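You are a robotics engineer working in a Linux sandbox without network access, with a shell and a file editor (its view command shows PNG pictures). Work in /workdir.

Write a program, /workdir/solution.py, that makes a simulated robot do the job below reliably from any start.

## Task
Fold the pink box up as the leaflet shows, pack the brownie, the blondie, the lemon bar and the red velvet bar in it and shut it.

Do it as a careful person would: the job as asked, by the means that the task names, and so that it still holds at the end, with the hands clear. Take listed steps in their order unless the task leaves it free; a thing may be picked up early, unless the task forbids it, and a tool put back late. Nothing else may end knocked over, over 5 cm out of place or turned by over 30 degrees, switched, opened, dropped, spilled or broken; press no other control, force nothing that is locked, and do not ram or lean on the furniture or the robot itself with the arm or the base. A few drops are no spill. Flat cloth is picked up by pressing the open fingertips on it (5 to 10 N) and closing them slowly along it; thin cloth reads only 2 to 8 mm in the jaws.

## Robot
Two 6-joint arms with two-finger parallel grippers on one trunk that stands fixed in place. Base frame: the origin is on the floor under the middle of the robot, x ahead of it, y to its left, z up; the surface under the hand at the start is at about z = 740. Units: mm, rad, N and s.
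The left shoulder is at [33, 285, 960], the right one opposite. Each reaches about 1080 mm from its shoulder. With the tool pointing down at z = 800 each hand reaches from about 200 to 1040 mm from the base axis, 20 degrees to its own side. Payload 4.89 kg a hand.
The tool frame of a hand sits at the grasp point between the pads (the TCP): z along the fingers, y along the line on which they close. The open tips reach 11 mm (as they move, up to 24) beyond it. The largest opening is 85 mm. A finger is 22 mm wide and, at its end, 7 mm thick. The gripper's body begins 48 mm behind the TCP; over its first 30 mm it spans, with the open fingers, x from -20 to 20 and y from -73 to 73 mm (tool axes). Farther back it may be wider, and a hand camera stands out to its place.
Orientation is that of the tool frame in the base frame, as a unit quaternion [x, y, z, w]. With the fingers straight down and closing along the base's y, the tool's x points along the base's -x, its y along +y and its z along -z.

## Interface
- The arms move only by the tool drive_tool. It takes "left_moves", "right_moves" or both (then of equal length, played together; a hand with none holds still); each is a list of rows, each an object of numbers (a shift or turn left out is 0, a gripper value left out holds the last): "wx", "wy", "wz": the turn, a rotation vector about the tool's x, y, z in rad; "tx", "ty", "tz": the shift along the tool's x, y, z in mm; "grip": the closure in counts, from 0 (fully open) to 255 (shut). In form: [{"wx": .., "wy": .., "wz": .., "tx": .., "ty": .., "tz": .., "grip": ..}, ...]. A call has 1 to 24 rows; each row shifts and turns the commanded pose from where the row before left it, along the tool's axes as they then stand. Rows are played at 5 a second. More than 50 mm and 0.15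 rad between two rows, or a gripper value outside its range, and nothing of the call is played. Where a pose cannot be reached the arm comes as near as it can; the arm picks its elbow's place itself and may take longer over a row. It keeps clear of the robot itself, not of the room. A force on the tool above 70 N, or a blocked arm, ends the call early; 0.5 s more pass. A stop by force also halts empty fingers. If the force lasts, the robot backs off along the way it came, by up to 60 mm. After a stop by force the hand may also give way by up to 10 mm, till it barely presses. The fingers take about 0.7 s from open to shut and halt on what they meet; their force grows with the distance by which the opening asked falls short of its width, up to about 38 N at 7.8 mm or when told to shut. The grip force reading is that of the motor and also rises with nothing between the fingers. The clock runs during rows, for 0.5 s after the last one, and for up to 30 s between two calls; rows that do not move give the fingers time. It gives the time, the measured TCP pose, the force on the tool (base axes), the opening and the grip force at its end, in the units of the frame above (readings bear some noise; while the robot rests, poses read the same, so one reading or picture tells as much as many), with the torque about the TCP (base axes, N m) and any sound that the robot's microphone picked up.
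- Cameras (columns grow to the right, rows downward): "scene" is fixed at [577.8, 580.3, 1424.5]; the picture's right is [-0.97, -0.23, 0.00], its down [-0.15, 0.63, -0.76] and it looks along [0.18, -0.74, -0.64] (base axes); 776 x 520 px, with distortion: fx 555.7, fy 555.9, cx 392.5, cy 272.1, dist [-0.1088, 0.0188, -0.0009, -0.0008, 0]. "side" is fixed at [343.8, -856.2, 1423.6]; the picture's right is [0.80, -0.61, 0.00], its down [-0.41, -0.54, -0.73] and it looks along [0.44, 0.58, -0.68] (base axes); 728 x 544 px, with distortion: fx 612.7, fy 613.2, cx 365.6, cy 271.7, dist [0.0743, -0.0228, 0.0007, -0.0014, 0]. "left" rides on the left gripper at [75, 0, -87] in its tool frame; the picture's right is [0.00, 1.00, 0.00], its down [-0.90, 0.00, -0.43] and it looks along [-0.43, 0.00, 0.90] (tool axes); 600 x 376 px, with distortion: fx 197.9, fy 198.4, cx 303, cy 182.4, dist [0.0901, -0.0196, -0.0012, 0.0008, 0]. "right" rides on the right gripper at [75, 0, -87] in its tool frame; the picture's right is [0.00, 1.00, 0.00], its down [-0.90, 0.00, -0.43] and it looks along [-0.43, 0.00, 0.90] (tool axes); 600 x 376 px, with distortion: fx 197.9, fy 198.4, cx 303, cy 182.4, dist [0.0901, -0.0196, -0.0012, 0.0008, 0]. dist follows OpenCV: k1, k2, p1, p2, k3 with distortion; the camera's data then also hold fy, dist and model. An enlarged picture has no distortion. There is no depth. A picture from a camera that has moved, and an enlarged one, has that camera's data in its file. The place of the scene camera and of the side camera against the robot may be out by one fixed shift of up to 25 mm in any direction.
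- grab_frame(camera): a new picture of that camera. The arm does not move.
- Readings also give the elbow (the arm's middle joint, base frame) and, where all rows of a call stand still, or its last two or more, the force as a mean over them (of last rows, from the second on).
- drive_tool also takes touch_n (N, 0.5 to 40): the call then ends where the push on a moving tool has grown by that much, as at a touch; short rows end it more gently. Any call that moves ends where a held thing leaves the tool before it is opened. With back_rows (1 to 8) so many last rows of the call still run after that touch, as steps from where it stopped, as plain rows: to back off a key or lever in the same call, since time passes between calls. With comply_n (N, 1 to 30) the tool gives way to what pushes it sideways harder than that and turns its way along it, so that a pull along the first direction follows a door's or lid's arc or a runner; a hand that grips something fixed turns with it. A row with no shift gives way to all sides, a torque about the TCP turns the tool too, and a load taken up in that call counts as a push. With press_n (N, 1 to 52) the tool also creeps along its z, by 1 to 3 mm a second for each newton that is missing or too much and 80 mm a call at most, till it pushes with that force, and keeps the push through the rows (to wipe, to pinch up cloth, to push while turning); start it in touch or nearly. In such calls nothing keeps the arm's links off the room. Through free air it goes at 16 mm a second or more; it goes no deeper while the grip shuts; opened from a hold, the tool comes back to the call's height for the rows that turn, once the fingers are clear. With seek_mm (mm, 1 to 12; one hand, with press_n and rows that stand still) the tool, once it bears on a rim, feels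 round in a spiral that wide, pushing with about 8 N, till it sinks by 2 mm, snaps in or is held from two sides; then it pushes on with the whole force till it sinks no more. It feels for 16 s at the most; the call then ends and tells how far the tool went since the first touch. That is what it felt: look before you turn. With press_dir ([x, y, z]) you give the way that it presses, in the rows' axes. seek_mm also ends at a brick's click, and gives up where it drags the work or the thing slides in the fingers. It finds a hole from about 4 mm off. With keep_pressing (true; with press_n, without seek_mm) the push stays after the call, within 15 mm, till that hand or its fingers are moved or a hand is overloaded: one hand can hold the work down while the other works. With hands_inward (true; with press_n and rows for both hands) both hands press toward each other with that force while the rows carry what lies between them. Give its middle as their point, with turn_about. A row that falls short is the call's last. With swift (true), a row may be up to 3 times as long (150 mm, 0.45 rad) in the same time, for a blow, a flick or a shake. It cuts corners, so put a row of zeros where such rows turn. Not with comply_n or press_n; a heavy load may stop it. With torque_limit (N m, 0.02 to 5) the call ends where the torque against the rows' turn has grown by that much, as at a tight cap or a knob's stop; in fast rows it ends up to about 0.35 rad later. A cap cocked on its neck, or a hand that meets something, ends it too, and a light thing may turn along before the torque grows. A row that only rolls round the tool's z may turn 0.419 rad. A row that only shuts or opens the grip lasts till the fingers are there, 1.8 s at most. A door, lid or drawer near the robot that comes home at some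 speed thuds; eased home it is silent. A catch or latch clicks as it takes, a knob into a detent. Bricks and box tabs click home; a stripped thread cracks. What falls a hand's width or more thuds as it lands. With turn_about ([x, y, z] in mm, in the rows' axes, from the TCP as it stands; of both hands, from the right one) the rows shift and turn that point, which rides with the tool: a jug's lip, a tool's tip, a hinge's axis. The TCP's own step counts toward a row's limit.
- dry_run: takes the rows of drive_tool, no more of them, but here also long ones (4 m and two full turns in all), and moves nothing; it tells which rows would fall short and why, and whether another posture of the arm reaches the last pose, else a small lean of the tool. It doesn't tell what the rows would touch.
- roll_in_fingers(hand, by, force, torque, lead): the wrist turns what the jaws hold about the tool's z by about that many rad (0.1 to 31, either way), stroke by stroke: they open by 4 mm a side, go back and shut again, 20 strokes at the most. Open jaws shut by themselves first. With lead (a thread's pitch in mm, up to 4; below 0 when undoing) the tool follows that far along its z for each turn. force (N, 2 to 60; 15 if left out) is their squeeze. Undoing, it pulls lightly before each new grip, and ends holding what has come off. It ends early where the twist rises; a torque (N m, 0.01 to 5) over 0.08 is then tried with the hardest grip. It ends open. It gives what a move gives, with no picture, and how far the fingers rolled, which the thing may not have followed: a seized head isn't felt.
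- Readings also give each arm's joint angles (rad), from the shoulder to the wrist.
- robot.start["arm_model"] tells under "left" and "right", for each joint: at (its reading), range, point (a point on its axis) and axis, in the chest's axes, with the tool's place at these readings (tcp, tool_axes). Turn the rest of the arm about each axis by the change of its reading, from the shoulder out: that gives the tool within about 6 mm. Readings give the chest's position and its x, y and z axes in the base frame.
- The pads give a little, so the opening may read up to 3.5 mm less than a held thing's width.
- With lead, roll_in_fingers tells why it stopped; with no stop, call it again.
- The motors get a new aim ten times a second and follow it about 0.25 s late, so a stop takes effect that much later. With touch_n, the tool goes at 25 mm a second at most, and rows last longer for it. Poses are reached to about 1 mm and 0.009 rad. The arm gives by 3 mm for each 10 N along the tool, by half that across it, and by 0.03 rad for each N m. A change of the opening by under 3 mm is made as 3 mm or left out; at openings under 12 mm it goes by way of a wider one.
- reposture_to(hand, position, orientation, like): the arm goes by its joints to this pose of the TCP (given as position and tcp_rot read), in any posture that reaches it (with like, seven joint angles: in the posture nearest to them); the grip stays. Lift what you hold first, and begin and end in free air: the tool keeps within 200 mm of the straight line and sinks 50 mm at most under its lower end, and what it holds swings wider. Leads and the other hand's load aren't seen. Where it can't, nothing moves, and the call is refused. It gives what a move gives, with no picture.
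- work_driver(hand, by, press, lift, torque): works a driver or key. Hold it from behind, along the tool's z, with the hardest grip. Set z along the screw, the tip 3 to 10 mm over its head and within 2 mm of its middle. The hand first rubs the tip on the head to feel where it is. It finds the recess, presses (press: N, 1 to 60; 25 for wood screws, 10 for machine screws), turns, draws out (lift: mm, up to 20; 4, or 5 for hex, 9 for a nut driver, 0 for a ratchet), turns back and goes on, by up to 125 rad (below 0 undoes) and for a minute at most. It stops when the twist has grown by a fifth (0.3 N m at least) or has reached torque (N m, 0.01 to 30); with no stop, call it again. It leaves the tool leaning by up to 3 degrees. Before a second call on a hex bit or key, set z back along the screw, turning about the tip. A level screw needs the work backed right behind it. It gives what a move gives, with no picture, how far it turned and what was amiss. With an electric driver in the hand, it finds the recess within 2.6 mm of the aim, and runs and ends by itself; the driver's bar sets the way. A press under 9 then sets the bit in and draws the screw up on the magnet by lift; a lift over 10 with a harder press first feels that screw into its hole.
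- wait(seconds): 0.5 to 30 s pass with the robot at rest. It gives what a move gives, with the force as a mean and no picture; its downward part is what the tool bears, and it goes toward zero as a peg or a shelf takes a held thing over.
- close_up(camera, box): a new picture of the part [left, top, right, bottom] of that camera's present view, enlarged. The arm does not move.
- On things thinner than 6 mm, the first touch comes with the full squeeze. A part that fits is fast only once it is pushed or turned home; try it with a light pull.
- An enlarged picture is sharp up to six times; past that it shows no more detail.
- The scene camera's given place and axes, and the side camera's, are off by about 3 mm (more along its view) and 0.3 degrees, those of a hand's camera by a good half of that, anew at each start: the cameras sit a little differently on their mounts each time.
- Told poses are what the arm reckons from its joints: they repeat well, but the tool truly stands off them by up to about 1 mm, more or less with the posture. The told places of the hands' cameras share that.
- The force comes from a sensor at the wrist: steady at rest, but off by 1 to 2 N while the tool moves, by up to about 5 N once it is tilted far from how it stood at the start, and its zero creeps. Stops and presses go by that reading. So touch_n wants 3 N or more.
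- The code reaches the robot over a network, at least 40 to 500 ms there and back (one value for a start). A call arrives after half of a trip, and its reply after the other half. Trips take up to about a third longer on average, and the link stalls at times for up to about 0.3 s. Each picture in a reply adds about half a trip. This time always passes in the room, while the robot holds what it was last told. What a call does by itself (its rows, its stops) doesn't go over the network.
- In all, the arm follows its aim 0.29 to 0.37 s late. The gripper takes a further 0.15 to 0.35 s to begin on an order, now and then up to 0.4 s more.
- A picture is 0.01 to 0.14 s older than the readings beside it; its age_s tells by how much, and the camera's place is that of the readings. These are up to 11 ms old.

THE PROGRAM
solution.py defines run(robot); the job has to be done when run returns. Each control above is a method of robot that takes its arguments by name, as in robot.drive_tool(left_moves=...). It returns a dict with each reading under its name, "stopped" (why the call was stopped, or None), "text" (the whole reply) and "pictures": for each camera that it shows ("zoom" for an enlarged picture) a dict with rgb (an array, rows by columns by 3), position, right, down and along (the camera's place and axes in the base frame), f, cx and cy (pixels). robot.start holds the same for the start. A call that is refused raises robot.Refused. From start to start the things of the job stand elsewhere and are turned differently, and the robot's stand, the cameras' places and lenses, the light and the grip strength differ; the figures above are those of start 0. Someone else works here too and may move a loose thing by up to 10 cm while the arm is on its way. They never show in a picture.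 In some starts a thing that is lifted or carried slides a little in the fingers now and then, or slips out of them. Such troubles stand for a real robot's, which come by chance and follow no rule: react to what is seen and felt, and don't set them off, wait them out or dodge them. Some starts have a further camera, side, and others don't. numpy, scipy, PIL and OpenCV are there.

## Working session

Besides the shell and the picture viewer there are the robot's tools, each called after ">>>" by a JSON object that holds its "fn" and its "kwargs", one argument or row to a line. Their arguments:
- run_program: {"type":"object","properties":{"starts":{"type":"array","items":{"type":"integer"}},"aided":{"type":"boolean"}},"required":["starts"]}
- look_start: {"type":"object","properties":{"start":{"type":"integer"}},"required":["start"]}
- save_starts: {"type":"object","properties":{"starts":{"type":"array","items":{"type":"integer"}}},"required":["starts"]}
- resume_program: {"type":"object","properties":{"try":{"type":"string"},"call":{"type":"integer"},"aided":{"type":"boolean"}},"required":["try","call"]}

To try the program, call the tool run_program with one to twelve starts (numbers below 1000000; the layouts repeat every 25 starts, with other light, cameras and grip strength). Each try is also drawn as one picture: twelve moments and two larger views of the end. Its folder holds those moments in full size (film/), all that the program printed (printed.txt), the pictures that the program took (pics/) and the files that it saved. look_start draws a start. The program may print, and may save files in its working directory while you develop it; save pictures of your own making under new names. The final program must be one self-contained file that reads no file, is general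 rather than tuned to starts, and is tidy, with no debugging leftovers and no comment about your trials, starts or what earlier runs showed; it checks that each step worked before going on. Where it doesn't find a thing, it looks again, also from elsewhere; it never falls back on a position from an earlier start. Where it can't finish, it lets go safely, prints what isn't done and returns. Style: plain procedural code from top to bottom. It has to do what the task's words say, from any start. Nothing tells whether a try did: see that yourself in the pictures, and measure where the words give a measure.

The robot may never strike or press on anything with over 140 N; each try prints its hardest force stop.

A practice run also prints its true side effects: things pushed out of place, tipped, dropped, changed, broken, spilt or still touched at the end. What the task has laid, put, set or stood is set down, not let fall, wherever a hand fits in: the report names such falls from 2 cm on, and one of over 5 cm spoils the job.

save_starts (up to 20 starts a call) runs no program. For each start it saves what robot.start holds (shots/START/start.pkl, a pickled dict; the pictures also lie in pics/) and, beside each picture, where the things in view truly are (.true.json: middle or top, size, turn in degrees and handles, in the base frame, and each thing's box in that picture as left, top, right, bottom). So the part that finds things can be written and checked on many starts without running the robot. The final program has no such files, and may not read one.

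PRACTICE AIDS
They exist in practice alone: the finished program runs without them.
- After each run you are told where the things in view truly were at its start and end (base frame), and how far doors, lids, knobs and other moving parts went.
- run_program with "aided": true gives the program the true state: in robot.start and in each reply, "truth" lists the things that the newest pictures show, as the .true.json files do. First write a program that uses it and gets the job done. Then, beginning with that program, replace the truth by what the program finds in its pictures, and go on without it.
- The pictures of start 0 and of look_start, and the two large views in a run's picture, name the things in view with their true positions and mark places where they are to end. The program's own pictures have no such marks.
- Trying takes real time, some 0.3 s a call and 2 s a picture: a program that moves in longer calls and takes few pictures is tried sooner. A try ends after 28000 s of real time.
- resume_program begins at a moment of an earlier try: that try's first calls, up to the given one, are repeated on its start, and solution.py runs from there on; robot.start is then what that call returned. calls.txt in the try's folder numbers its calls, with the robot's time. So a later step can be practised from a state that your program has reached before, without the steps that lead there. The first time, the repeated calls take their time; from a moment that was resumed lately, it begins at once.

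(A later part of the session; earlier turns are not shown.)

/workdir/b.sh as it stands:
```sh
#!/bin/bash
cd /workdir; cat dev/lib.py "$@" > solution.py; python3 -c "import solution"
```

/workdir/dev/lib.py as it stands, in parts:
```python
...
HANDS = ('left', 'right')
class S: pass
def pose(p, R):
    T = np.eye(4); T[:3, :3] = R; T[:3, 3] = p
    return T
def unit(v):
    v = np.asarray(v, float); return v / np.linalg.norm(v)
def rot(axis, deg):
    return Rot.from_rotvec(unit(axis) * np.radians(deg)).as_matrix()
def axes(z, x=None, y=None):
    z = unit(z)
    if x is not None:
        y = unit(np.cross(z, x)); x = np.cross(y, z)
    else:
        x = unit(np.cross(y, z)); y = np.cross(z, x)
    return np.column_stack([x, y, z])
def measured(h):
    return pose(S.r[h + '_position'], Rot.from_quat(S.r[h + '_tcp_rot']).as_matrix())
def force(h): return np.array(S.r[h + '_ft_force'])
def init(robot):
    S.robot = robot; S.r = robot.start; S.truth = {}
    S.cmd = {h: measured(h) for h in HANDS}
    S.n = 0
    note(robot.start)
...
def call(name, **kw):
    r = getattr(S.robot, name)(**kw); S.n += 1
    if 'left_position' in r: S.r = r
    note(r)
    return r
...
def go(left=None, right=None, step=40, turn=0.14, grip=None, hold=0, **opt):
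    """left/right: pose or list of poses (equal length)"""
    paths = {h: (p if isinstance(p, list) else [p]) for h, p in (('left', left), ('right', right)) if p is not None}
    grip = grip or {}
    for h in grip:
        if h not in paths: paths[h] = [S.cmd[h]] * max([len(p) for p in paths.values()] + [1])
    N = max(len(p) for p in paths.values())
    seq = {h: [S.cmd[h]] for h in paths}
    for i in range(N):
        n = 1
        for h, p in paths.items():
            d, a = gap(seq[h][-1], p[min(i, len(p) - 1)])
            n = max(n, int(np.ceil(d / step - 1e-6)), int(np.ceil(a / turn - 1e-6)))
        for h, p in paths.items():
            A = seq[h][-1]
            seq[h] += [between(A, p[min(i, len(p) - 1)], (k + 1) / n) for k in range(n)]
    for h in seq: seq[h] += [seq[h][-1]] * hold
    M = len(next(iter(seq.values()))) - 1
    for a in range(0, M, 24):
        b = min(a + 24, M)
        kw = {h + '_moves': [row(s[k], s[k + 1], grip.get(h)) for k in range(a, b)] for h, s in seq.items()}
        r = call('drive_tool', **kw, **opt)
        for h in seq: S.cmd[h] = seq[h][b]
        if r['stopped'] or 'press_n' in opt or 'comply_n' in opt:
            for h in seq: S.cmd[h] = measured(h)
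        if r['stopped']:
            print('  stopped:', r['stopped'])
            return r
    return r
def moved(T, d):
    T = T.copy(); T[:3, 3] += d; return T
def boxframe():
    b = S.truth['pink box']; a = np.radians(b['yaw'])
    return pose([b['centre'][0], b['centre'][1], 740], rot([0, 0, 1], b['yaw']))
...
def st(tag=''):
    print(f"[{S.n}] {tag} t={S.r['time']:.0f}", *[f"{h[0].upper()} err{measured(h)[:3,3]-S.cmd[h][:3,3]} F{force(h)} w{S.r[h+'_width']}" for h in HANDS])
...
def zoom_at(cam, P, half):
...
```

View /workdir/pics/o003.png

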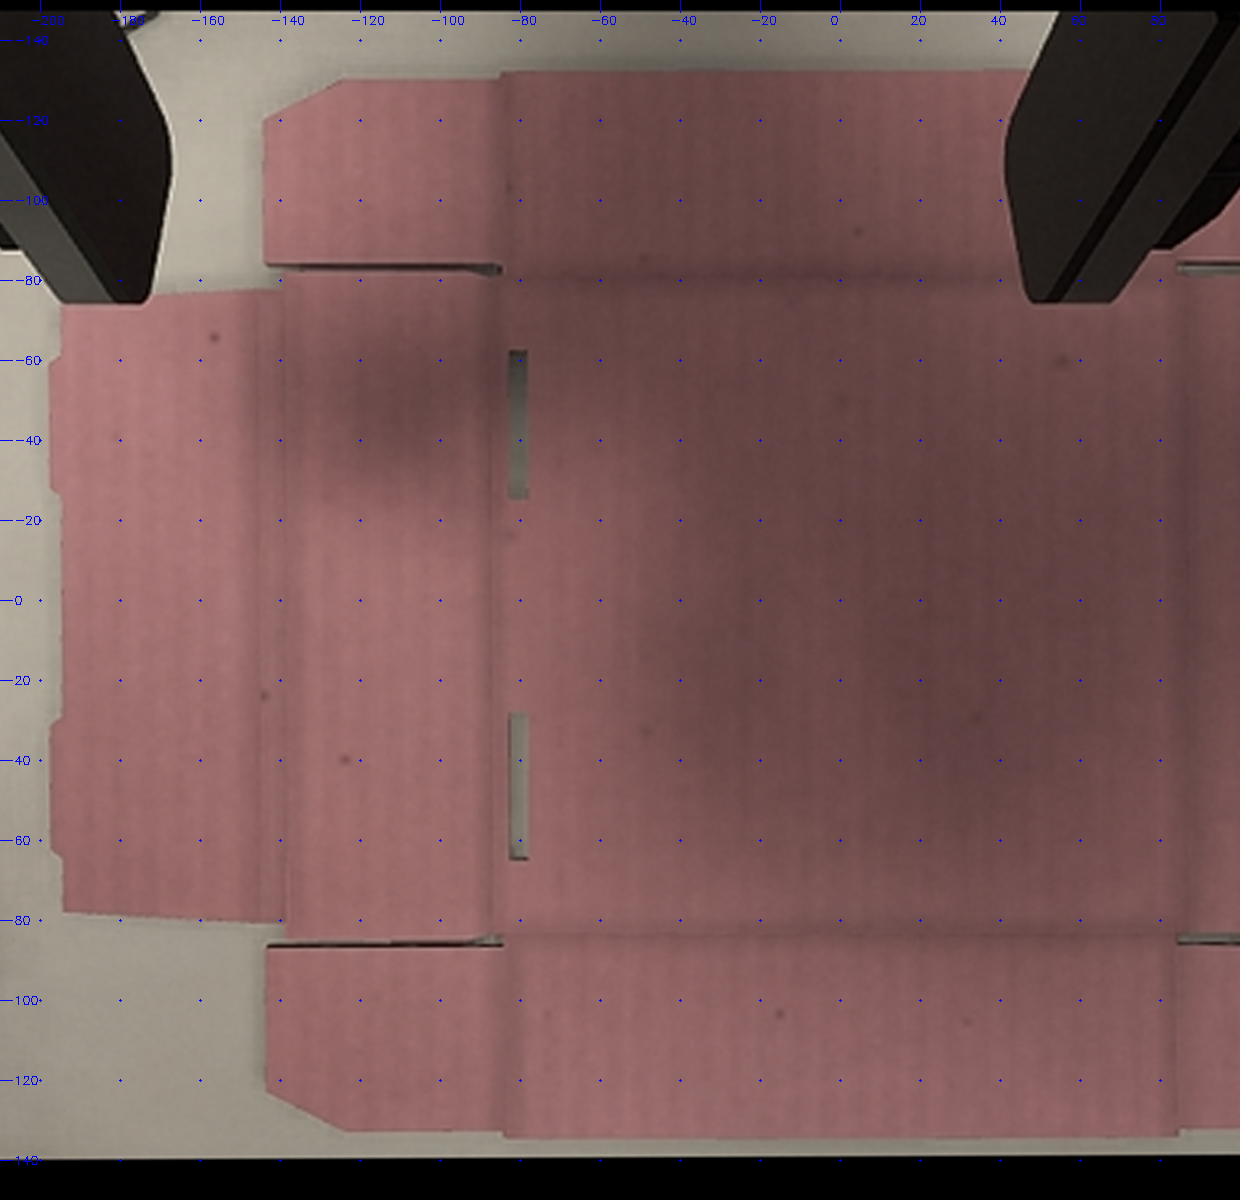

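View /workdir/pics/o011.png

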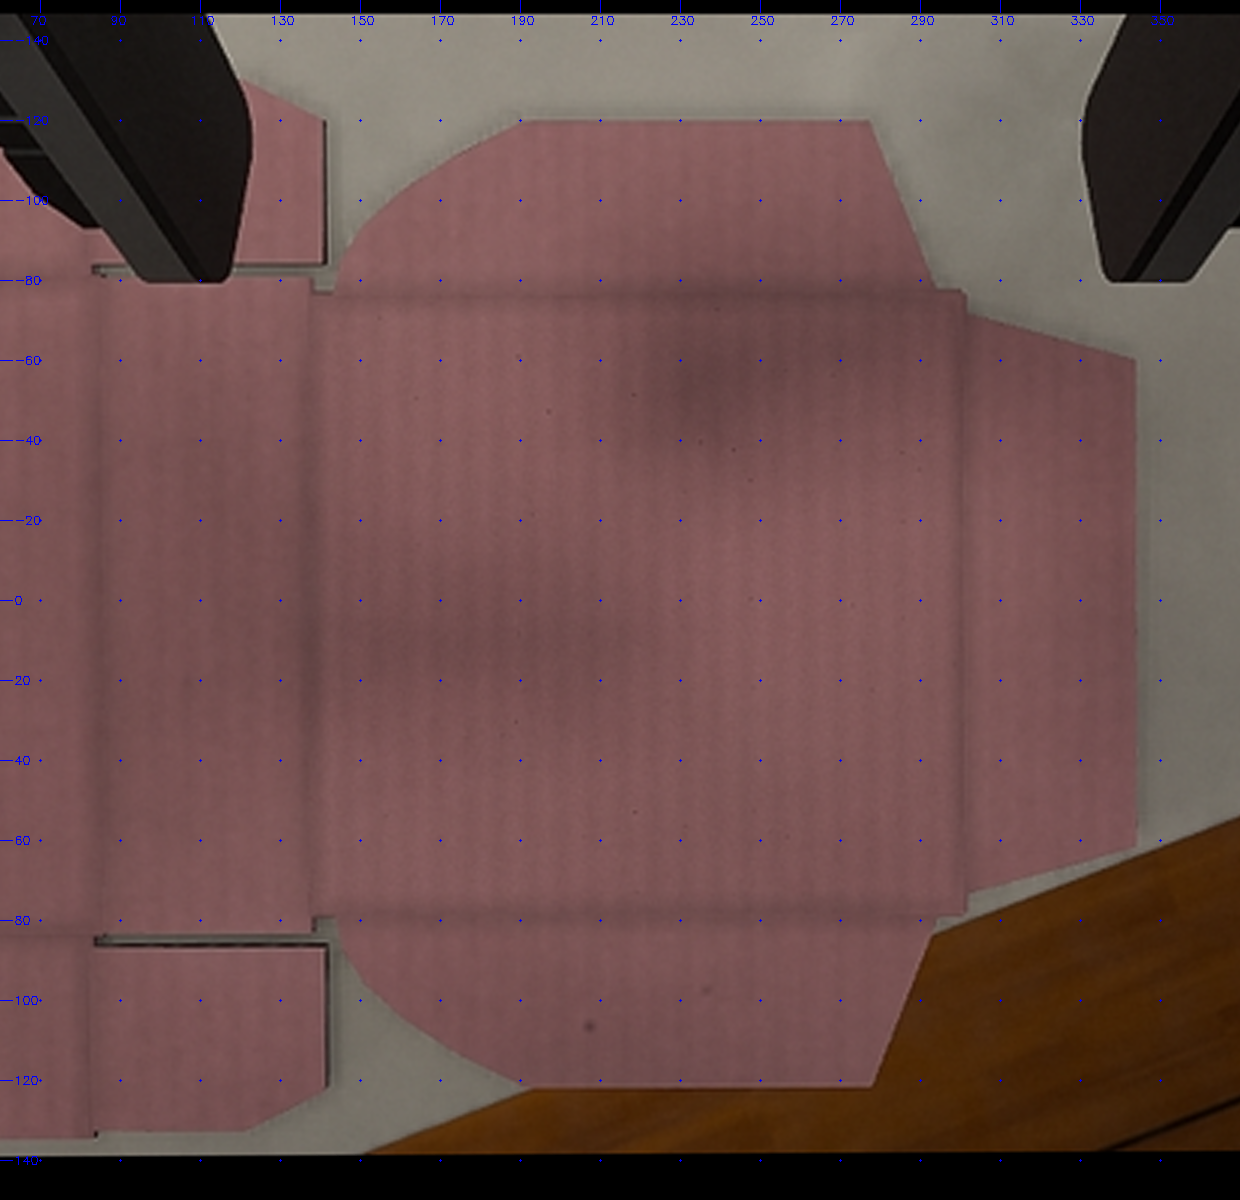

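View /workdir/pics/g.png

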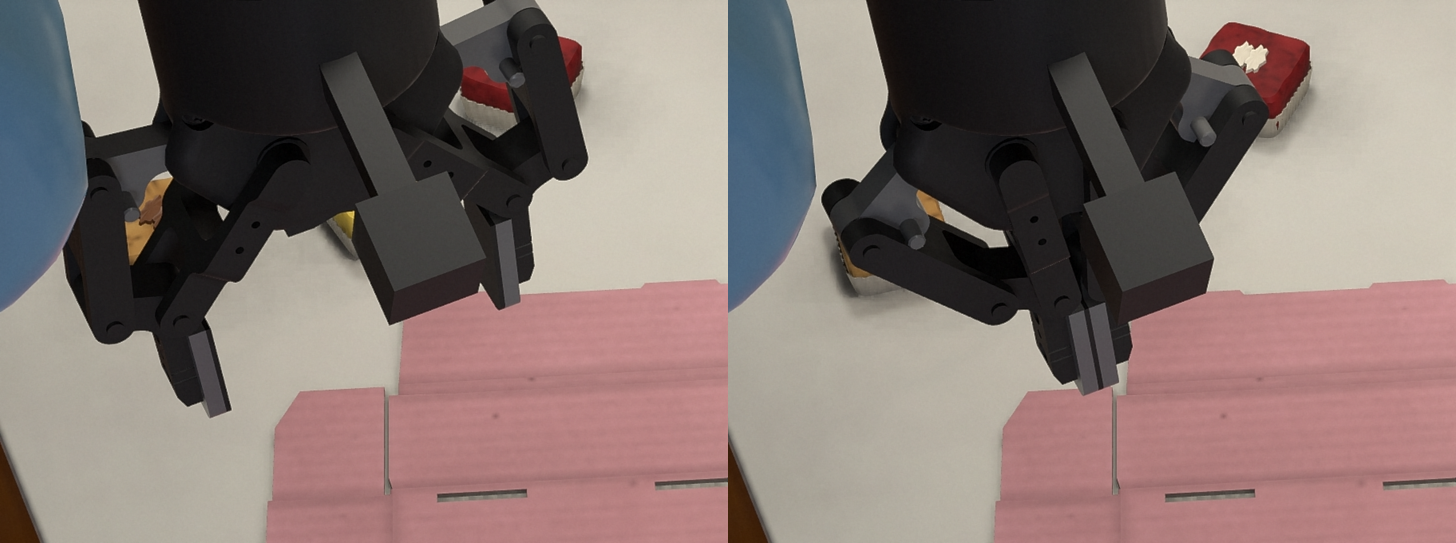

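```bash
cd /workdir; python3 - <<'E'
s=open('dev/lib.py').read()
s=s.replace("""        if r['stopped'] or 'press_n' in opt or 'comply_n' in opt:
""","""        short = [l for l in r['text'].split('\\n') if 'short' in l or 'out of reach' in l or 'clear' in l]
        if short: print('  SHORT', short)
        if r['stopped'] or short or 'press_n' in opt or 'comply_n' in opt:
""")
s+='''
def extra(r):
    return [l for l in r['text'].split('\\n') if not l.startswith(('left_', 'right_', 'chest', 'time')) and 'joints allow' not in l]
'''
open('dev/lib.py','w').write(s)
E
cat > dev/e2.py <<'E'
def run(robot):
    init(robot)
    # left camera looks at right gripper
    P=np.array([620,-60,930.])
    def cam_pose(pos,along,right):
        along=unit(along); right=unit(right); down=np.cross(along,right)
        C=np.column_stack([right,down,along]); K=np.array([[0,1,0],[-.903,0,-.43],[-.43,0,.903]]).T
        R=C@K.T
        return pose(np.array(pos)-R@[75,0,-87],R)
    L=cam_pose(P+[0,250,30],[0,-1,0],[1,0,0]) 
    print(L)
    L=pose(P+[0,200,0],axes([0,-1,-0.5],x=[0,0,1]))
    r=go(left=L,right=pose(P,axes([0,0,-1],x=[0,-1,0])),hold=1)
    for g in (0,255):
        go(grip={'right':g}); st()
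        zoom_at('left',P+[0,0,40],110)
        zoom_at('left',P+[0,0,0],45)
    go(right=pose(P,axes([0,0,-1],x=[-1,0,0])),hold=1)
    zoom_at('left',P+[0,0,40],110)
    zoom_at('left',P+[0,0,0],45)
    go(left=pose([560,300,1000],axes([0,0,-1],x=[-1,0,0])))
    # support function of the shut tip
    Q=np.array([720,-520,740.])
    for ax,a in (([1,0,0],0),([1,0,0],15),([1,0,0],30),([1,0,0],45),([0,1,0],-15),([0,1,0],-30),([0,1,0],-45)):
        R=rot(ax,a)@axes([0,0,-1],x=[-1,0,0])
        T=pose(Q+[0,0,25]-R@[0,0,24],R)
        go(right=moved(T,[0,0,30])); go(right=T,hold=2)
        f0=force('right')
        r=go(right=moved(T,[0,0,-35]),step=2,touch_n=3)
        m=measured('right'); print(ax,a,'tcp z',m[2,3].round(1),'tipc',(m@[0,0,24,1])[:3],force('right')-f0,extra(r))
        if a==0:
            for k in range(3):
                go(right=moved(S.cmd['right'],[0,0,-1]),hold=3); st('deeper')
            go(right=S.cmd['right'],hold=3); st('same')
        go(right=moved(T,[0,0,30]))
E
./b.sh dev/e2.py
```

```text
(no output)
```

>>> {"fn": "run_program", "kwargs": {
  "starts": [6],
  "aided": true
}}

```text
start 6: the program ran to its end; ended at 88 s after 43 calls; force stops 0; side effects: none; picture: runs/005_start6/film.png
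truly, at the start (base frame, mm): pink box middle [737.0, -62.0, 741.0], turned 175.0 degrees; brownie middle [864.0, 246.0, 753.0], turned -81.0 degrees; pink box inside top [737.0, -64.0, 743.0], turned 175.0 degrees; blondie middle [919.0, 82.0, 753.0], turned -46.0 degrees; lemon bar middle [739.0, 204.0, 753.0], turned -145.0 degrees; red velvet bar middle [673.0, 279.0, 753.0], turned -77.0 degrees; teal stop peg middle [750.0, 445.0, 761.0], turned 180.0 degrees; peg block middle [750.0, 445.0, 747.0], turned -90.0 degrees; letter t tile middle [715.0, 515.0, 752.0], turned -102.0 degrees; letter a tile middle [785.0, 515.0, 752.0], turned -70.0 degrees; pink box right back ear middle [621.0, -165.0, 741.0], turned to 0.0 degrees (shut 90.0, open 0.0); letter y tile middle [855.0, 515.0, 752.0], turned -74.0 degrees; pink box right side middle [630.0, -54.0, 741.0], turned to -0.0 degrees (shut 90.0, open 0.0); pink box right lid wing middle [622.0, -276.0, 741.0], turned to 0.0 degrees (shut 90.0, open 0.0); letter n tile middle [835.0, 585.0, 752.0], turned -108.0 degrees; pink box inner wall middle [751.0, 107.0, 741.0], turned to -0.0 degrees (shut 90.0, open 0.0)
truly, at the end (base frame, mm): pink box middle [737.0, -62.0, 741.0], turned 175.0 degrees; brownie middle [864.0, 246.0, 753.0], turned -81.0 degrees; pink box inside top [737.0, -64.0, 743.0], turned 175.0 degrees; blondie middle [919.0, 82.0, 753.0], turned -46.0 degrees; lemon bar middle [739.0, 204.0, 753.0], turned -145.0 degrees; red velvet bar middle [673.0, 279.0, 753.0], turned -77.0 degrees; pink box lid flap middle [711.0, -383.0, 741.0], turned to 0.0 degrees (shut 90.0, open 0.0); pink box lid middle [719.0, -281.0, 741.0], turned to 0.0 degrees (shut 90.0, open 0.0); pink box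 left lid wing middle [816.0, -292.0, 741.0], turned to 0.0 degrees (shut 90.0, open 0.0); pink box right lid wing middle [622.0, -276.0, 741.0], turned to 0.0 degrees (shut 90.0, open 0.0); teal stop peg middle [750.0, 445.0, 761.0], turned 180.0 degrees; fountain basin middle [970.0, -730.0, 761.0], turned 180.0 degrees; peg block middle [750.0, 445.0, 747.0], turned -90.0 degrees; pink box back wall middle [728.0, -174.0, 741.0], turned to -0.0 degrees (shut 90.0, open 0.0); pink box right front ear middle [639.0, 58.0, 741.0], turned to -0.0 degrees (shut 90.0, open 0.0); letter t tile middle [715.0, 515.0, 752.0], turned -102.0 degrees
truly, parts that move: pink box right back ear turns from 90 (shut) to 0 (open) degrees: 0 at the start, 0 to 0 on the way, 0 at the end; pink box right side turns from 90 (shut) to 0 (open) degrees: -0 at the start, -0 to -0 on the way, -0 at the end; pink box right lid wing turns from 90 (shut) to 0 (open) degrees: 0 at the start, 0 to 0 on the way, 0 at the end; pink box inner wall turns from 90 (shut) to 0 (open) degrees: -0 at the start, -0 to -0 on the way, -0 at the end; pink box right front ear turns from 90 (shut) to 0 (open) degrees: -0 at the start, -0 to -0 on the way, -0 at the end; pink box wall top turns from 90 (shut) to 0 (open) degrees: -0 at the start, -0 to -0 on the way, -0 at the end; pink box front wall turns from 90 (shut) to 0 (open) degrees: -0 at the start, -0 to -0 on the way, -0 at the end; pink box back wall turns from 90 (shut) to 0 (open) degrees: -0 at the start, -0 to -0 on the way, -0 at the end
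.1 -0.1  2.9] F[-1.1  0.   6.5] w0.0
  stopped: stopped in row 15 (right hand): the force on the tool changed by as much as was asked; the commanded pose now lies on the row's line, as far along as the tool got
[1, 0, 0] 15 tcp z 764.3 tipc [ 720.3 -519.9  741.1] [-0.1  0.4  1.6] ["stopped in row 15 (right hand): the force on the tool changed by as much as was asked; the commanded pose now lies on the row's line, as far along as the tool got"]
  stopped: stopped in row 14 (right hand): the force on the tool changed by as much as was asked; the commanded pose now lies on the row's line, as far along as the tool got
[1, 0, 0] 30 tcp z 763.0 tipc [ 720.  -519.6  742.2] [ 0.2 -0.1  0.8] ["stopped in row 14 (right hand): the force on the tool changed by as much as was asked; the commanded pose now lies on the row's line, as far along as the tool got"]
  stopped: stopped in row 13 (right hand): the force on the tool changed by as much as was asked; the commanded pose now lies on the row's line, as far along as the tool got
[1, 0, 0] 45 tcp z 760.5 tipc [ 720.  -520.8  743.5] [-0.2  0.1  0.8] ["stopped in row 13 (right hand): the force on the tool changed by as much as was asked; the commanded pose now lies on the row's line, as far along as the tool got"]
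  stopped: stopped in row 13 (right hand): the force on the tool changed by as much as was asked; the commanded pose now lies on the row's line, as far along as the tool got
[0, 1, 0] -15 tcp z 766.4 tipc [ 720.3 -519.7  743.2] [0.3 0.7 0.7] ["stopped in row 13 (right hand): the force on the tool changed by as much as was asked; the commanded pose now lies on the row's line, as far along as the tool got"]
  stopped: stopped in row 12 (right hand): the force on the tool changed by as much as was asked; the commanded pose now lies on the row's line, as far along as the tool got
[0, 1, 0] -30 tcp z 766.4 tipc [ 719.7 -519.9  745.6] [ 0.7 -0.3  0. ] ["stopped in row 12 (right hand): the force on the tool changed by as much as was asked; the commanded pose now lies on the row's line, as far along as the tool got"]
  stopped: stopped in row 11 (right hand): the force on the tool changed by as much as was asked; the commanded pose now lies on the row's line, as far along as the tool got
[0, 1, 0] -45 tcp z 764.9 tipc [ 719.8 -520.3  747.9] [0.3 0.  0.8] ["stopped in row 11 (right hand): the force on the tool changed by as much as was asked; the commanded pose now lies on the row's line, as far along as the tool got"]
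```

```bash
cd /workdir; cut -c1-220 runs/005_start6/printed.txt | head -24; python3 -c "
import cv2,numpy as np,glob
f=sorted(glob.glob('runs/005_start6/pics/*zoom.png'))
a=[cv2.imread(n) for n in f]; a=[cv2.resize(x,(600,376)) for x in a]
cv2.imwrite('pics/g.png',np.hstack([np.vstack(a[0:2]),np.vstack(a[2:4]),np.vstack(a[4:6])]))"
```

```text
[[  0.    1.    0.  620. ]
 [  0.4   0.   -0.9  79.2]
 [ -0.9   0.   -0.4 990.3]
 [  0.    0.    0.    1. ]]
[2]  t=5 L err[ 0.3  0.1 -0.3] F[-2.2 -0.1  0.9] w85.2 R err[-0.1  0.3 -0.7] F[-0.2 -0.7 -0.3] w85.2
[5]  t=9 L err[ 0.4  0.1 -0.3] F[-2.  -0.3  0.8] w85.2 R err[-0.2  0.3 -0.7] F[-0.1 -0.8 -0.1] w0.0
  stopped: stopped in row 15 (right hand): the force on the tool changed by as much as was asked; the commanded pose now lies on the row's line, as far along as the tool got
[1, 0, 0] 0 tcp z 764.3 tipc [ 719.4 -519.9  740.3] [0.4 0.1 0.5] ["stopped in row 15 (right hand): the force on the tool changed by as much as was asked; the commanded pose now lies on the row's line, as far along as th
[15] deeper t=30 L err[-0.2  0.3  0. ] F[-0.1  0.   0.2] w85.2 R err[ 0.1 -0.1  1. ] F[ 0.  -0.7  2.3] w0.0
[16] deeper t=32 L err[-0.3  0.4  0. ] F[ 0.  -0.1  0.4] w85.2 R err[ 0.1 -0.1  1.9] F[-0.5 -0.2  4.6] w0.0
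[17] deeper t=34 L err[-0.4  0.4  0. ] F[ 0.1 -0.1  0.1] w85.2 R err[ 0.1 -0.1  2.9] F[-1.2 -0.1  6.6] w0.0
[18] same t=36 L err[-0.4  0.4  0. ] F[-0.1 -0.1  0.4] w85.2 R err[ 0.1 -0.1  2.9] F[-1.1  0.   6.5] w0.0
  stopped: stopped in row 15 (right hand): the force on the tool changed by as much as was asked; the commanded pose now lies on the row's line, as far along as the tool got
[1, 0, 0] 15 tcp z 764.3 tipc [ 720.3 -519.9  741.1] [-0.1  0.4  1.6] ["stopped in row 15 (right hand): the force on the tool changed by as much as was asked; the commanded pose now lies on the row's line, as far along a
  stopped: stopped in row 14 (right hand): the force on the tool changed by as much as was asked; the commanded pose now lies on the row's line, as far along as the tool got
[1, 0, 0] 30 tcp z 763.0 tipc [ 720.  -519.6  742.2] [ 0.2 -0.1  0.8] ["stopped in row 14 (right hand): the force on the tool changed by as much as was asked; the commanded pose now lies on the row's line, as far along a
  stopped: stopped in row 13 (right hand): the force on the tool changed by as much as was asked; the commanded pose now lies on the row's line, as far along as the tool got
[1, 0, 0] 45 tcp z 760.5 tipc [ 720.  -520.8  743.5] [-0.2  0.1  0.8] ["stopped in row 13 (right hand): the force on the tool changed by as much as was asked; the commanded pose now lies on the row's line, as far along a
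  stopped: stopped in row 13 (right hand): the force on the tool changed by as much as was asked; the commanded pose now lies on the row's line, as far along as the tool got
[0, 1, 0] -15 tcp z 766.4 tipc [ 720.3 -519.7  743.2] [0.3 0.7 0.7] ["stopped in row 13 (right hand): the force on the tool changed by as much as was asked; the commanded pose now lies on the row's line, as far along as 
  stopped: stopped in row 12 (right hand): the force on the tool changed by as much as was asked; the commanded pose now lies on the row's line, as far along as the tool got
[0, 1, 0] -30 tcp z 766.4 tipc [ 719.7 -519.9  745.6] [ 0.7 -0.3  0. ] ["stopped in row 12 (right hand): the force on the tool changed by as much as was asked; the commanded pose now lies on the row's line, as far along 
  stopped: stopped in row 11 (right hand): the force on the tool changed by as much as was asked; the commanded pose now lies on the row's line, as far along as the tool got
[0, 1, 0] -45 tcp z 764.9 tipc [ 719.8 -520.3  747.9] [0.3 0.  0.8] ["stopped in row 11 (right hand): the force on the tool changed by as much as was asked; the commanded pose now lies on the row's line, as far along as 
```

View /workdir/pics/g.png

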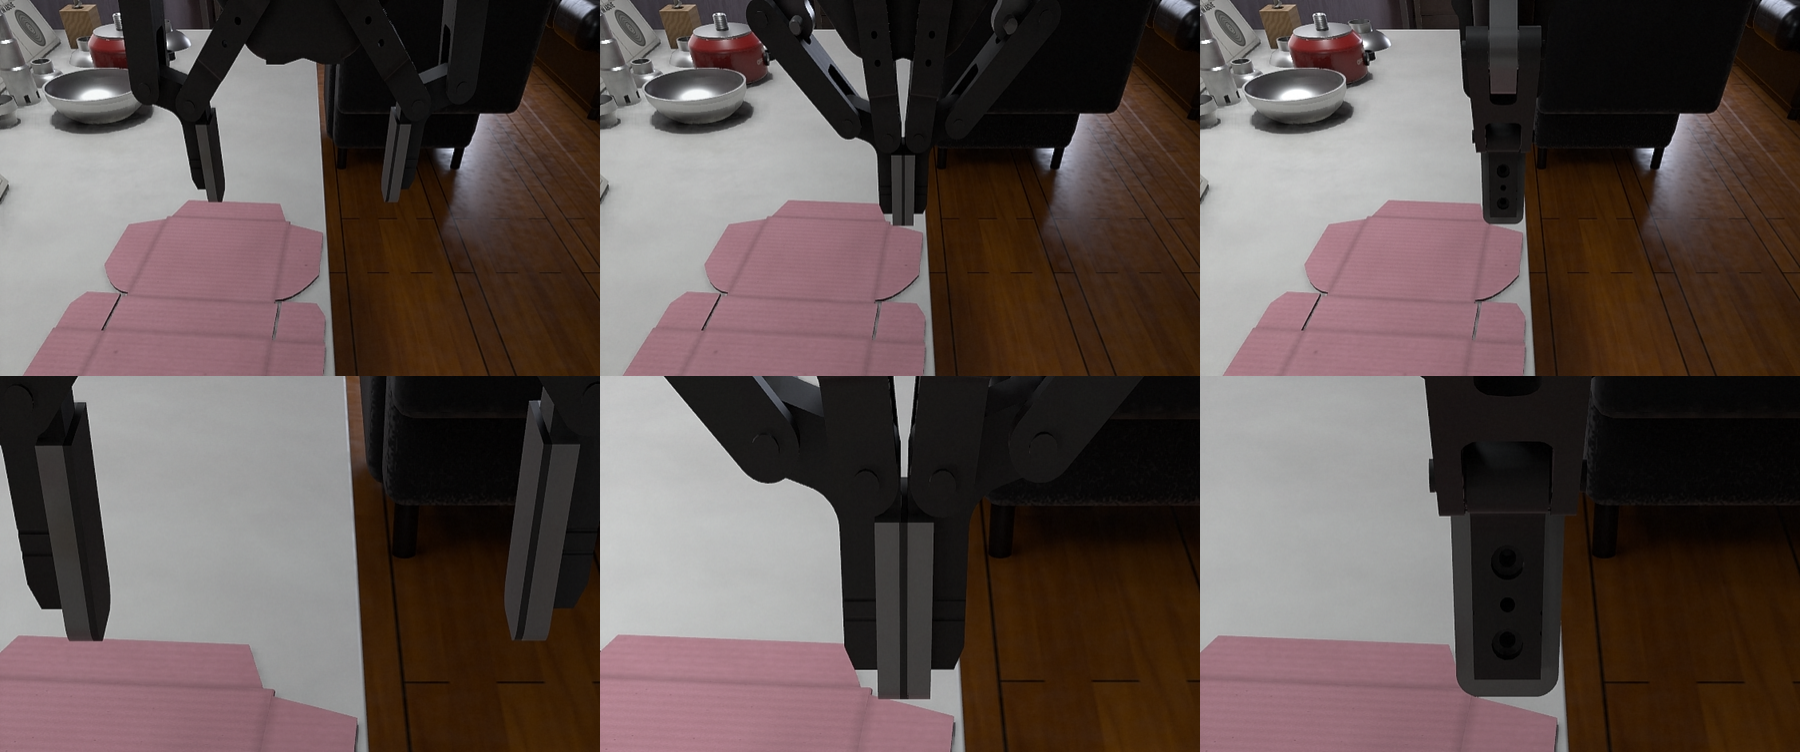

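```bash
cd /workdir; python3 - <<'E'
s=open('dev/lib.py').read()
s=s.replace("print('  stopped:', r['stopped'])","print('  stopped:', r['stopped'][:45])")
s+='''
def tip(B, p, z, x=None, y=None):
    """pose with the shut tip's middle at p, all in the box frame B"""
    R = axes(z, x=x, y=y)
    return B @ pose(np.array(p, float) - R @ [0, 0, 24], R)
def snap(tag='', cam='scene', half=170, at=(0, 0, 20), keys=None):
    r = zoom_at(cam, (S.B @ [*at, 1])[:3], half)
    a = {t['name'][9:]: t['now'] for t in r.get('truth', []) if 'now' in t and 'pink' in t['name'] and abs(t['now']) > 0.5}
    b = S.truth['pink box']
    print(f'  <{S.n}> {tag}', a, b['centre'], b['yaw'], 'tilt', b['tilt'], *[f"{h[0].upper()}F{S.B[:3,:3].T@force(h)}" for h in HANDS])
'''
open('dev/lib.py','w').write(s)
E
cat > dev/e3.py <<'E'
def run(robot):
    init(robot)
    S.B=B=boxframe()
    H=tip(B,[30,-70,3],[0,0.7,-0.75],x=[0,0.7,0.7])
    H=tip(B,[30,-70,3],[0,0.7,-0.75],y=[-1,0,0])
    print(H)
    def L(u,z,v=40): return tip(B,[u-11,v,z],[0,-.3,-1],x=[1,0,0])
    go(left=moved(H,[0,0,100]),right=moved(L(-140,0),[0,0,120]),grip={'left':255,'right':255})
    go(left=moved(H,[0,0,15]),right=L(-140,10),hold=2)
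    go(right=L(-140,-5),step=2,touch_n=3); st()
    z0=(np.linalg.inv(B)@measured('right')@[0,0,24,1])[2]; print('z0',z0)
    go(left=moved(H,[0,0,-5]),step=2,touch_n=3); st()
    go(left=moved(S.cmd['left'],[0,0,-6]),right=L(-140,z0+0.3),hold=2); st()
    go(right=L(-128,z0+0.3),step=1,touch_n=3); st()
    u0=(np.linalg.inv(B)@measured('right')@[11,0,24,1])[0]; print('u0',u0)
    go(right=L(u0+0.8,z0+0.3),hold=2); snap('push')
    Lh=52
    def arc(a,dz=0): return L(u0+0.8+Lh*(1-np.cos(np.radians(a))),z0+0.3+Lh*np.sin(np.radians(a))-dz)
    for a,dz in ((4,0),(10,0),(20,2),(30,6),(45,15),(60,20)):
        go(right=arc(a,dz),step=2,hold=2); snap(f'a{a}')
    def back():
        go(right=moved(S.cmd['right'],B[:3,:3]@[-40,0,0]),step=10,hold=2); snap('back')
    back()
    go(right=L(-83,35),step=5,hold=2); snap('90')
    back()
    call('wait',seconds=20); snap('wait')
    go(right=L(-60,35),step=5,hold=2); snap('120')
    back()
    go(right=L(-50,25),step=5,hold=2); snap('140')
    go(right=L(-50,14),step=5,hold=2); snap('160')
    go(right=L(-70,25),step=5,hold=2)
    back()
    call('wait',seconds=20); snap('wait')
E
./b.sh dev/e3.py
```

```text
(no output)
```

>>> {"fn": "run_program", "kwargs": {
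  "starts": [6],
  "aided": true
}}

```text
start 6: the program ran to its end; ended at 109 s after 41 calls; force stops 0; side effects: treat box is still touched; picture: runs/006_start6/film.png
truly, at the start (base frame, mm): pink box middle [737.0, -62.0, 741.0], turned 175.0 degrees; brownie middle [864.0, 246.0, 753.0], turned -81.0 degrees; pink box inside top [737.0, -64.0, 743.0], turned 175.0 degrees; blondie middle [919.0, 82.0, 753.0], turned -46.0 degrees; lemon bar middle [739.0, 204.0, 753.0], turned -145.0 degrees; red velvet bar middle [673.0, 279.0, 753.0], turned -77.0 degrees; teal stop peg middle [750.0, 445.0, 761.0], turned 180.0 degrees; peg block middle [750.0, 445.0, 747.0], turned -90.0 degrees; letter t tile middle [715.0, 515.0, 752.0], turned -102.0 degrees; letter a tile middle [785.0, 515.0, 752.0], turned -70.0 degrees; pink box right back ear middle [621.0, -165.0, 741.0], turned to 0.0 degrees (shut 90.0, open 0.0); letter y tile middle [855.0, 515.0, 752.0], turned -74.0 degrees; pink box right side middle [630.0, -54.0, 741.0], turned to -0.0 degrees (shut 90.0, open 0.0); pink box right lid wing middle [622.0, -276.0, 741.0], turned to 0.0 degrees (shut 90.0, open 0.0); letter n tile middle [835.0, 585.0, 752.0], turned -108.0 degrees; pink box inner wall middle [751.0, 107.0, 741.0], turned to -0.0 degrees (shut 90.0, open 0.0)
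truly, at the end (base frame, mm): pink box middle [736.0, -62.0, 741.0], turned 175.0 degrees; brownie middle [864.0, 246.0, 753.0], turned -81.0 degrees; pink box inside top [736.0, -64.0, 743.0], turned 175.0 degrees; blondie middle [919.0, 82.0, 753.0], turned -46.0 degrees; lemon bar middle [739.0, 204.0, 753.0], turned -145.0 degrees; red velvet bar middle [673.0, 279.0, 753.0], turned -77.0 degrees; pink box front wall middle [746.0, 49.0, 741.0], turned to 0.0 degrees (shut 90.0, open 0.0); pink box left side middle [843.0, -72.0, 742.0], turned to 0.1 degrees (shut 90.0, open 0.0); pink box wall top middle [749.0, 78.0, 742.0], turned to -0.0 degrees (shut 90.0, open 0.0); pink box left back ear middle [833.0, -183.0, 742.0], turned to -0.0 degrees (shut 90.0, open 0.0); pink box right front ear middle [640.0, 59.0, 741.0], turned to 0.0 degrees (shut 90.0, open 0.0); pink box inner wall middle [751.0, 107.0, 742.0], turned to -0.0 degrees (shut 90.0, open 0.0); pink box right side middle [630.0, -53.0, 742.0], turned to 0.0 degrees (shut 90.0, open 0.0); pink box left front ear middle [853.0, 40.0, 742.0], turned to -0.0 degrees (shut 90.0, open 0.0); pink box back wall middle [727.0, -174.0, 741.0], turned to -0.0 degrees (shut 90.0, open 0.0); pink box left lid wing middle [814.0, -293.0, 741.0], turned to -0.0 degrees (shut 90.0, open 0.0)
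truly, parts that move: pink box right back ear turns from 90 (shut) to 0 (open) degrees: 0 at the start, 0 to 0 on the way, 0 at the end; pink box right side turns from 90 (shut) to 0 (open) degrees: -0 at the start, -0 to -0 on the way, 0 at the end; pink box right lid wing turns from 90 (shut) to 0 (open) degrees: 0 at the start, 0 to 0 on the way, 0 at the end; pink box inner wall turns from 90 (shut) to 0 (open) degrees: -0 at the start, -0 to -0 on the way, -0 at the end; pink box front wall turns from 90 (shut) to 0 (open) degrees: -0 at the start, -0 to -0 on the way, 0 at the end; pink box wall top turns from 90 (shut) to 0 (open) degrees: -0 at the start, -0 to -0 on the way, -0 at the end; pink box right front ear turns from 90 (shut) to 0 (open) degrees: -0 at the start, -0 to -0 on the way, 0 at the end; pink box left side turns from 90 (shut) to 0 (open) degrees: 0 at the start, 0 to 0.3 on the way, 0.1 at the end
[[  0.1   1.   -0.1 714.6]
 [  0.7  -0.1  -0.7  26.7]
 [ -0.7   0.   -0.7 760.5]
 [  0.    0.    0.    1. ]]
  stopped: stopped in row 7 (right hand): the force on t
[3]  t=8 L err[0.1 0.6 0.2] F[-1.2 -0.4  1.1] w0.0 R err[0. 0. 0.] F[ 0.7 -0.2  1.1] w0.0
z0 1.7256549846887275
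  stopped: stopped in row 7 (left hand): the force on th
[4]  t=10 L err[0. 0. 0.] F[-1.3 -0.8  1.9] w0.0 R err[0. 0. 0.] F[ 0.9 -0.3  0.7] w0.0
[5]  t=12 L err[ 0.1 -0.2  4.6] F[-4.3 -0.3 12. ] w0.0 R err[-0.1  0.3 -0. ] F[ 0.7 -0.5  0.7] w0.0
  stopped: stopped in row 10 (right hand): the force on 
[6]  t=15 L err[-0.3  0.   5.7] F[-1.8 -0.5  3.9] w0.0 R err[0. 0. 0.] F[ 0.8 -0.3 -0.3] w0.0
u0 -132.61381801325408
  <8> push {} [736.0, -62.0, 741.0] 175.0 tilt 0 LF[1.9 0.7 3.8] RF[-2.8  1.4  1.4]
  <10> a4 {} [736.0, -62.0, 742.0] 175.0 tilt 0 LF[2.1 0.5 3.8] RF[-0.8  0.6  0. ]
  <12> a10 {} [736.0, -62.0, 742.0] 175.0 tilt 0 LF[2.1 0.5 3.2] RF[-0.4  0.4 -0.1]
  <14> a20 {} [736.0, -62.0, 742.0] 175.0 tilt 0 LF[2.1 0.6 3.6] RF[-0.6  0.8 -0.2]
  <16> a30 {} [736.0, -62.0, 742.0] 175.0 tilt 0 LF[1.7 0.8 3.7] RF[-0.9  0.  -0.1]
  <18> a45 {} [736.0, -62.0, 742.0] 175.0 tilt 0 LF[1.8 0.5 3.6] RF[-0.4  0.4 -0.3]
  <20> a60 {} [736.0, -62.0, 742.0] 175.0 tilt 0 LF[1.8 0.9 3.6] RF[-0.9  0.7  0. ]
  <22> back {} [736.0, -62.0, 742.0] 175.0 tilt 0 LF[1.6 0.6 3.3] RF[-0.4  0.4  0.1]
  <24> 90 {} [736.0, -62.0, 742.0] 175.0 tilt 0 LF[1.5 0.5 3.8] RF[-1.   0.4  0.2]
  <26> back {} [736.0, -62.0, 742.0] 175.0 tilt 0 LF[1.4 0.7 3.9] RF[-0.4  0.5  0.6]
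  <28> wait {} [736.0, -62.0, 741.0] 175.0 tilt 0 LF[1.2 0.9 4.1] RF[-0.4  0.1  0.1]
  <30> 120 {} [736.0, -62.0, 741.0] 175.0 tilt 0 LF[1.3 0.7 3.9] RF[-0.7  0.3  0.3]
  <32> back {} [736.0, -62.0, 741.0] 175.0 tilt 0 LF[1.  0.9 3.7] RF[-0.2  0.2  0.1]
  <34> 140 {} [736.0, -62.0, 741.0] 175.0 tilt 0 LF[1.4 0.9 3.7] RF[-0.5  0.6  0.4]
  <36> 160 {} [736.0, -62.0, 741.0] 175.0 tilt 0 LF[1.2 0.8 4. ] RF[-0.3  0.7  0.1]
  <39> back {} [736.0, -62.0, 741.0] 175.0 tilt 0 LF[1.3 0.9 3.9] RF[-0.4  0.6  0.5]
  <41> wait {} [736.0, -62.0, 741.0] 175.0 tilt 0 LF[1.2 0.8 3.9] RF[-0.5  0.6  0.6]
```

```bash
cd /workdir; python3 - <<'E'
s=open('dev/lib.py').read()
s=s.replace("for h in seq: S.cmd[h] = measured(h)","for h in (HANDS if r['stopped'] else seq): S.cmd[h] = measured(h)")
open('dev/lib.py','w').write(s)
s=open('dev/e3.py').read()
s=s.replace("    go(right=L(u0+0.8,z0+0.3),hold=2); snap('push')","""    go(left=moved(S.cmd['left'],[0,0,-10]),hold=2); st()
    u0+=1
    go(right=L(u0+0.8,z0+0.3),hold=2); snap('push')""")
s=s.replace("((4,0),(10,0)","((2,0),(4,0),(7,0),(10,0)").replace("    print(H)\n","")
open('dev/e3.py','w').write(s)
E
./b.sh dev/e3.py
```

```text
(no output)
```

>>> {"fn": "run_program", "kwargs": {
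  "starts": [6],
  "aided": true
}}

```text
start 6: the program ran to its end; ended at 117 s after 46 calls; force stops 0; side effects: treat box is still touched; picture: runs/007_start6/film.png
truly, at the start (base frame, mm): pink box middle [737.0, -62.0, 741.0], turned 175.0 degrees; brownie middle [864.0, 246.0, 753.0], turned -81.0 degrees; pink box inside top [737.0, -64.0, 743.0], turned 175.0 degrees; blondie middle [919.0, 82.0, 753.0], turned -46.0 degrees; lemon bar middle [739.0, 204.0, 753.0], turned -145.0 degrees; red velvet bar middle [673.0, 279.0, 753.0], turned -77.0 degrees; teal stop peg middle [750.0, 445.0, 761.0], turned 180.0 degrees; peg block middle [750.0, 445.0, 747.0], turned -90.0 degrees; letter t tile middle [715.0, 515.0, 752.0], turned -102.0 degrees; letter a tile middle [785.0, 515.0, 752.0], turned -70.0 degrees; pink box right back ear middle [621.0, -165.0, 741.0], turned to 0.0 degrees (shut 90.0, open 0.0); letter y tile middle [855.0, 515.0, 752.0], turned -74.0 degrees; pink box right side middle [630.0, -54.0, 741.0], turned to -0.0 degrees (shut 90.0, open 0.0); pink box right lid wing middle [622.0, -276.0, 741.0], turned to 0.0 degrees (shut 90.0, open 0.0); letter n tile middle [835.0, 585.0, 752.0], turned -108.0 degrees; pink box inner wall middle [751.0, 107.0, 741.0], turned to -0.0 degrees (shut 90.0, open 0.0)
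truly, at the end (base frame, mm): pink box middle [735.0, -65.0, 741.0], turned 172.0 degrees; brownie middle [864.0, 246.0, 753.0], turned -81.0 degrees; pink box inside top [735.0, -67.0, 743.0], turned 172.0 degrees; blondie middle [919.0, 82.0, 753.0], turned -46.0 degrees; lemon bar middle [739.0, 204.0, 753.0], turned -145.0 degrees; red velvet bar middle [673.0, 279.0, 753.0], turned -77.0 degrees; pink box front wall middle [751.0, 46.0, 742.0], turned to 0.1 degrees (shut 90.0, open 0.0); pink box left side middle [841.0, -80.0, 742.0], turned to 0.9 degrees (shut 90.0, open 0.0); pink box wall top middle [755.0, 75.0, 742.0], turned to -0.0 degrees (shut 90.0, open 0.0); pink box right front ear middle [645.0, 61.0, 742.0], turned to 0.1 degrees (shut 90.0, open 0.0); pink box left back ear middle [826.0, -191.0, 742.0], turned to -0.0 degrees (shut 90.0, open 0.0); pink box inner wall middle [759.0, 103.0, 742.0], turned to -0.0 degrees (shut 90.0, open 0.0); pink box right side middle [629.0, -50.0, 742.0], turned to 0.0 degrees (shut 90.0, open 0.0); pink box left front ear middle [857.0, 31.0, 742.0], turned to 0.0 degrees (shut 90.0, open 0.0); pink box back wall middle [720.0, -176.0, 742.0], turned to -0.0 degrees (shut 90.0, open 0.0); pink box left lid wing middle [800.0, -299.0, 742.0], turned to 0.0 degrees (shut 90.0, open 0.0)
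truly, parts that move: pink box right back ear turns from 90 (shut) to 0 (open) degrees: 0 at the start, 0 to 0 on the way, 0 at the end; pink box right side turns from 90 (shut) to 0 (open) degrees: -0 at the start, -0 to -0 on the way, 0 at the end; pink box right lid wing turns from 90 (shut) to 0 (open) degrees: 0 at the start, 0 to 0 on the way, 0 at the end; pink box inner wall turns from 90 (shut) to 0 (open) degrees: -0 at the start, -0 to -0 on the way, -0 at the end; pink box front wall turns from 90 (shut) to 0 (open) degrees: -0 at the start, -0 to 0.1 on the way, 0.1 at the end; pink box wall top turns from 90 (shut) to 0 (open) degrees: -0 at the start, -0 to -0 on the way, -0 at the end; pink box right front ear turns from 90 (shut) to 0 (open) degrees: -0 at the start, -0 to 0.1 on the way, 0.1 at the end; pink box left side turns from 90 (shut) to 0 (open) degrees: 0 at the start, 0 to 3.4 on the way, 0.9 at the end
 ] w0.0 R err[0. 0. 0.] F[ 0.8 -0.4  1. ] w0.0
z0 1.3964013643036317
  stopped: stopped in row 8 (left hand): the force on th
[4]  t=10 L err[0. 0. 0.] F[-1.5 -0.5  1. ] w0.0 R err[0. 0. 0.] F[ 1.1 -0.4  0.7] w0.0
[5]  t=12 L err[0.2 0.8 4.3] F[-3.6  1.2  9.7] w0.0 R err[0.3 0.2 0.2] F[ 1.1 -0.2  0.6] w0.0
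  stopped: stopped in row 12 (right hand): the force on 
[6]  t=16 L err[0. 0. 0.] F[-1.7 -1.1  2.1] w0.0 R err[0. 0. 0.] F[ 0.5 -0.4 -0.2] w0.0
u0 -129.67639501793323
[7]  t=18 L err[0.1 0.2 9.5] F[-7.5 -0.3 23. ] w0.0 R err[-0.1 -0.4 -0.3] F[ 0.7 -0.3 -0.1] w0.0
  <9> push {} [735.0, -65.0, 741.0] 172.0 tilt 0 LF[ 7.3  0.8 23.1] RF[-3.5  0.7 -0.1]
  <11> a2 {} [735.0, -65.0, 741.0] 172.0 tilt 0 LF[ 7.3  0.8 22.9] RF[-3.7  0.7 -0.2]
  <13> a4 {'left side': 1.3} [735.0, -65.0, 741.0] 172.0 tilt 0 LF[ 7.2  0.6 22.8] RF[-3.8  0.6 -0.7]
  <15> a7 {'left side': 0.9} [735.0, -65.0, 742.0] 172.0 tilt 0 LF[ 6.9  0.8 22.7] RF[-2.3  0.1 -1.2]
  <17> a10 {'left side': 0.9} [735.0, -65.0, 742.0] 172.0 tilt 0 LF[ 6.8  0.5 22.5] RF[-0.8 -0.3  0.1]
  <19> a20 {'left side': 0.9} [735.0, -65.0, 742.0] 172.0 tilt 0 LF[ 6.4  0.9 22.6] RF[-0.8  0.1  0.1]
  <21> a30 {'left side': 0.9} [735.0, -65.0, 742.0] 172.0 tilt 0 LF[ 6.2  0.8 22.5] RF[-1.4  0.6 -0.4]
  <23> a45 {'left side': 0.9} [735.0, -65.0, 742.0] 172.0 tilt 0 LF[ 6.   0.6 22.5] RF[-1.3  0.5  0.4]
  <25> a60 {'left side': 0.9} [735.0, -65.0, 742.0] 172.0 tilt 0 LF[ 5.8  0.8 22.5] RF[-1.   0.6 -0.1]
  <27> back {'left side': 0.9} [735.0, -65.0, 742.0] 172.0 tilt 0 LF[ 5.8  0.8 22.4] RF[ 0.  -0.1  0.6]
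  <29> 90 {'left side': 0.9} [735.0, -65.0, 742.0] 172.0 tilt 0 LF[ 5.5  0.7 22.4] RF[-1.   0.2  0. ]
  <31> back {'left side': 0.9} [735.0, -65.0, 742.0] 172.0 tilt 0 LF[ 5.6  1.  22.3] RF[-0.6  0.4  0. ]
  <33> wait {'left side': 0.9} [735.0, -65.0, 741.0] 172.0 tilt 0 LF[ 4.9  1.1 22.3] RF[-0.5  0.2  0.1]
  <35> 120 {'left side': 0.9} [735.0, -65.0, 741.0] 172.0 tilt 0 LF[ 4.8  1.  22.2] RF[-1.3  0.2  0.1]
  <37> back {'left side': 0.9} [735.0, -65.0, 741.0] 172.0 tilt 0 LF[ 4.9  1.  22.4] RF[-0.6  0.4  0.2]
  <39> 140 {'left side': 0.9} [735.0, -65.0, 741.0] 172.0 tilt 0 LF[ 4.6  1.  22.4] RF[-0.4  0.6  0.2]
  <41> 160 {'left side': 0.9} [735.0, -65.0, 741.0] 172.0 tilt 0 LF[ 4.9  1.3 22.2] RF[-1.   0.4  0.6]
  <44> back {'left side': 0.9} [735.0, -65.0, 741.0] 172.0 tilt 0 LF[ 4.6  1.3 22.3] RF[-0.1  0.4  0.1]
  <46> wait {'left side': 0.9} [735.0, -65.0, 741.0] 172.0 tilt 0 LF[ 4.5  1.1 22. ] RF[-0.   0.4  0.4]
```

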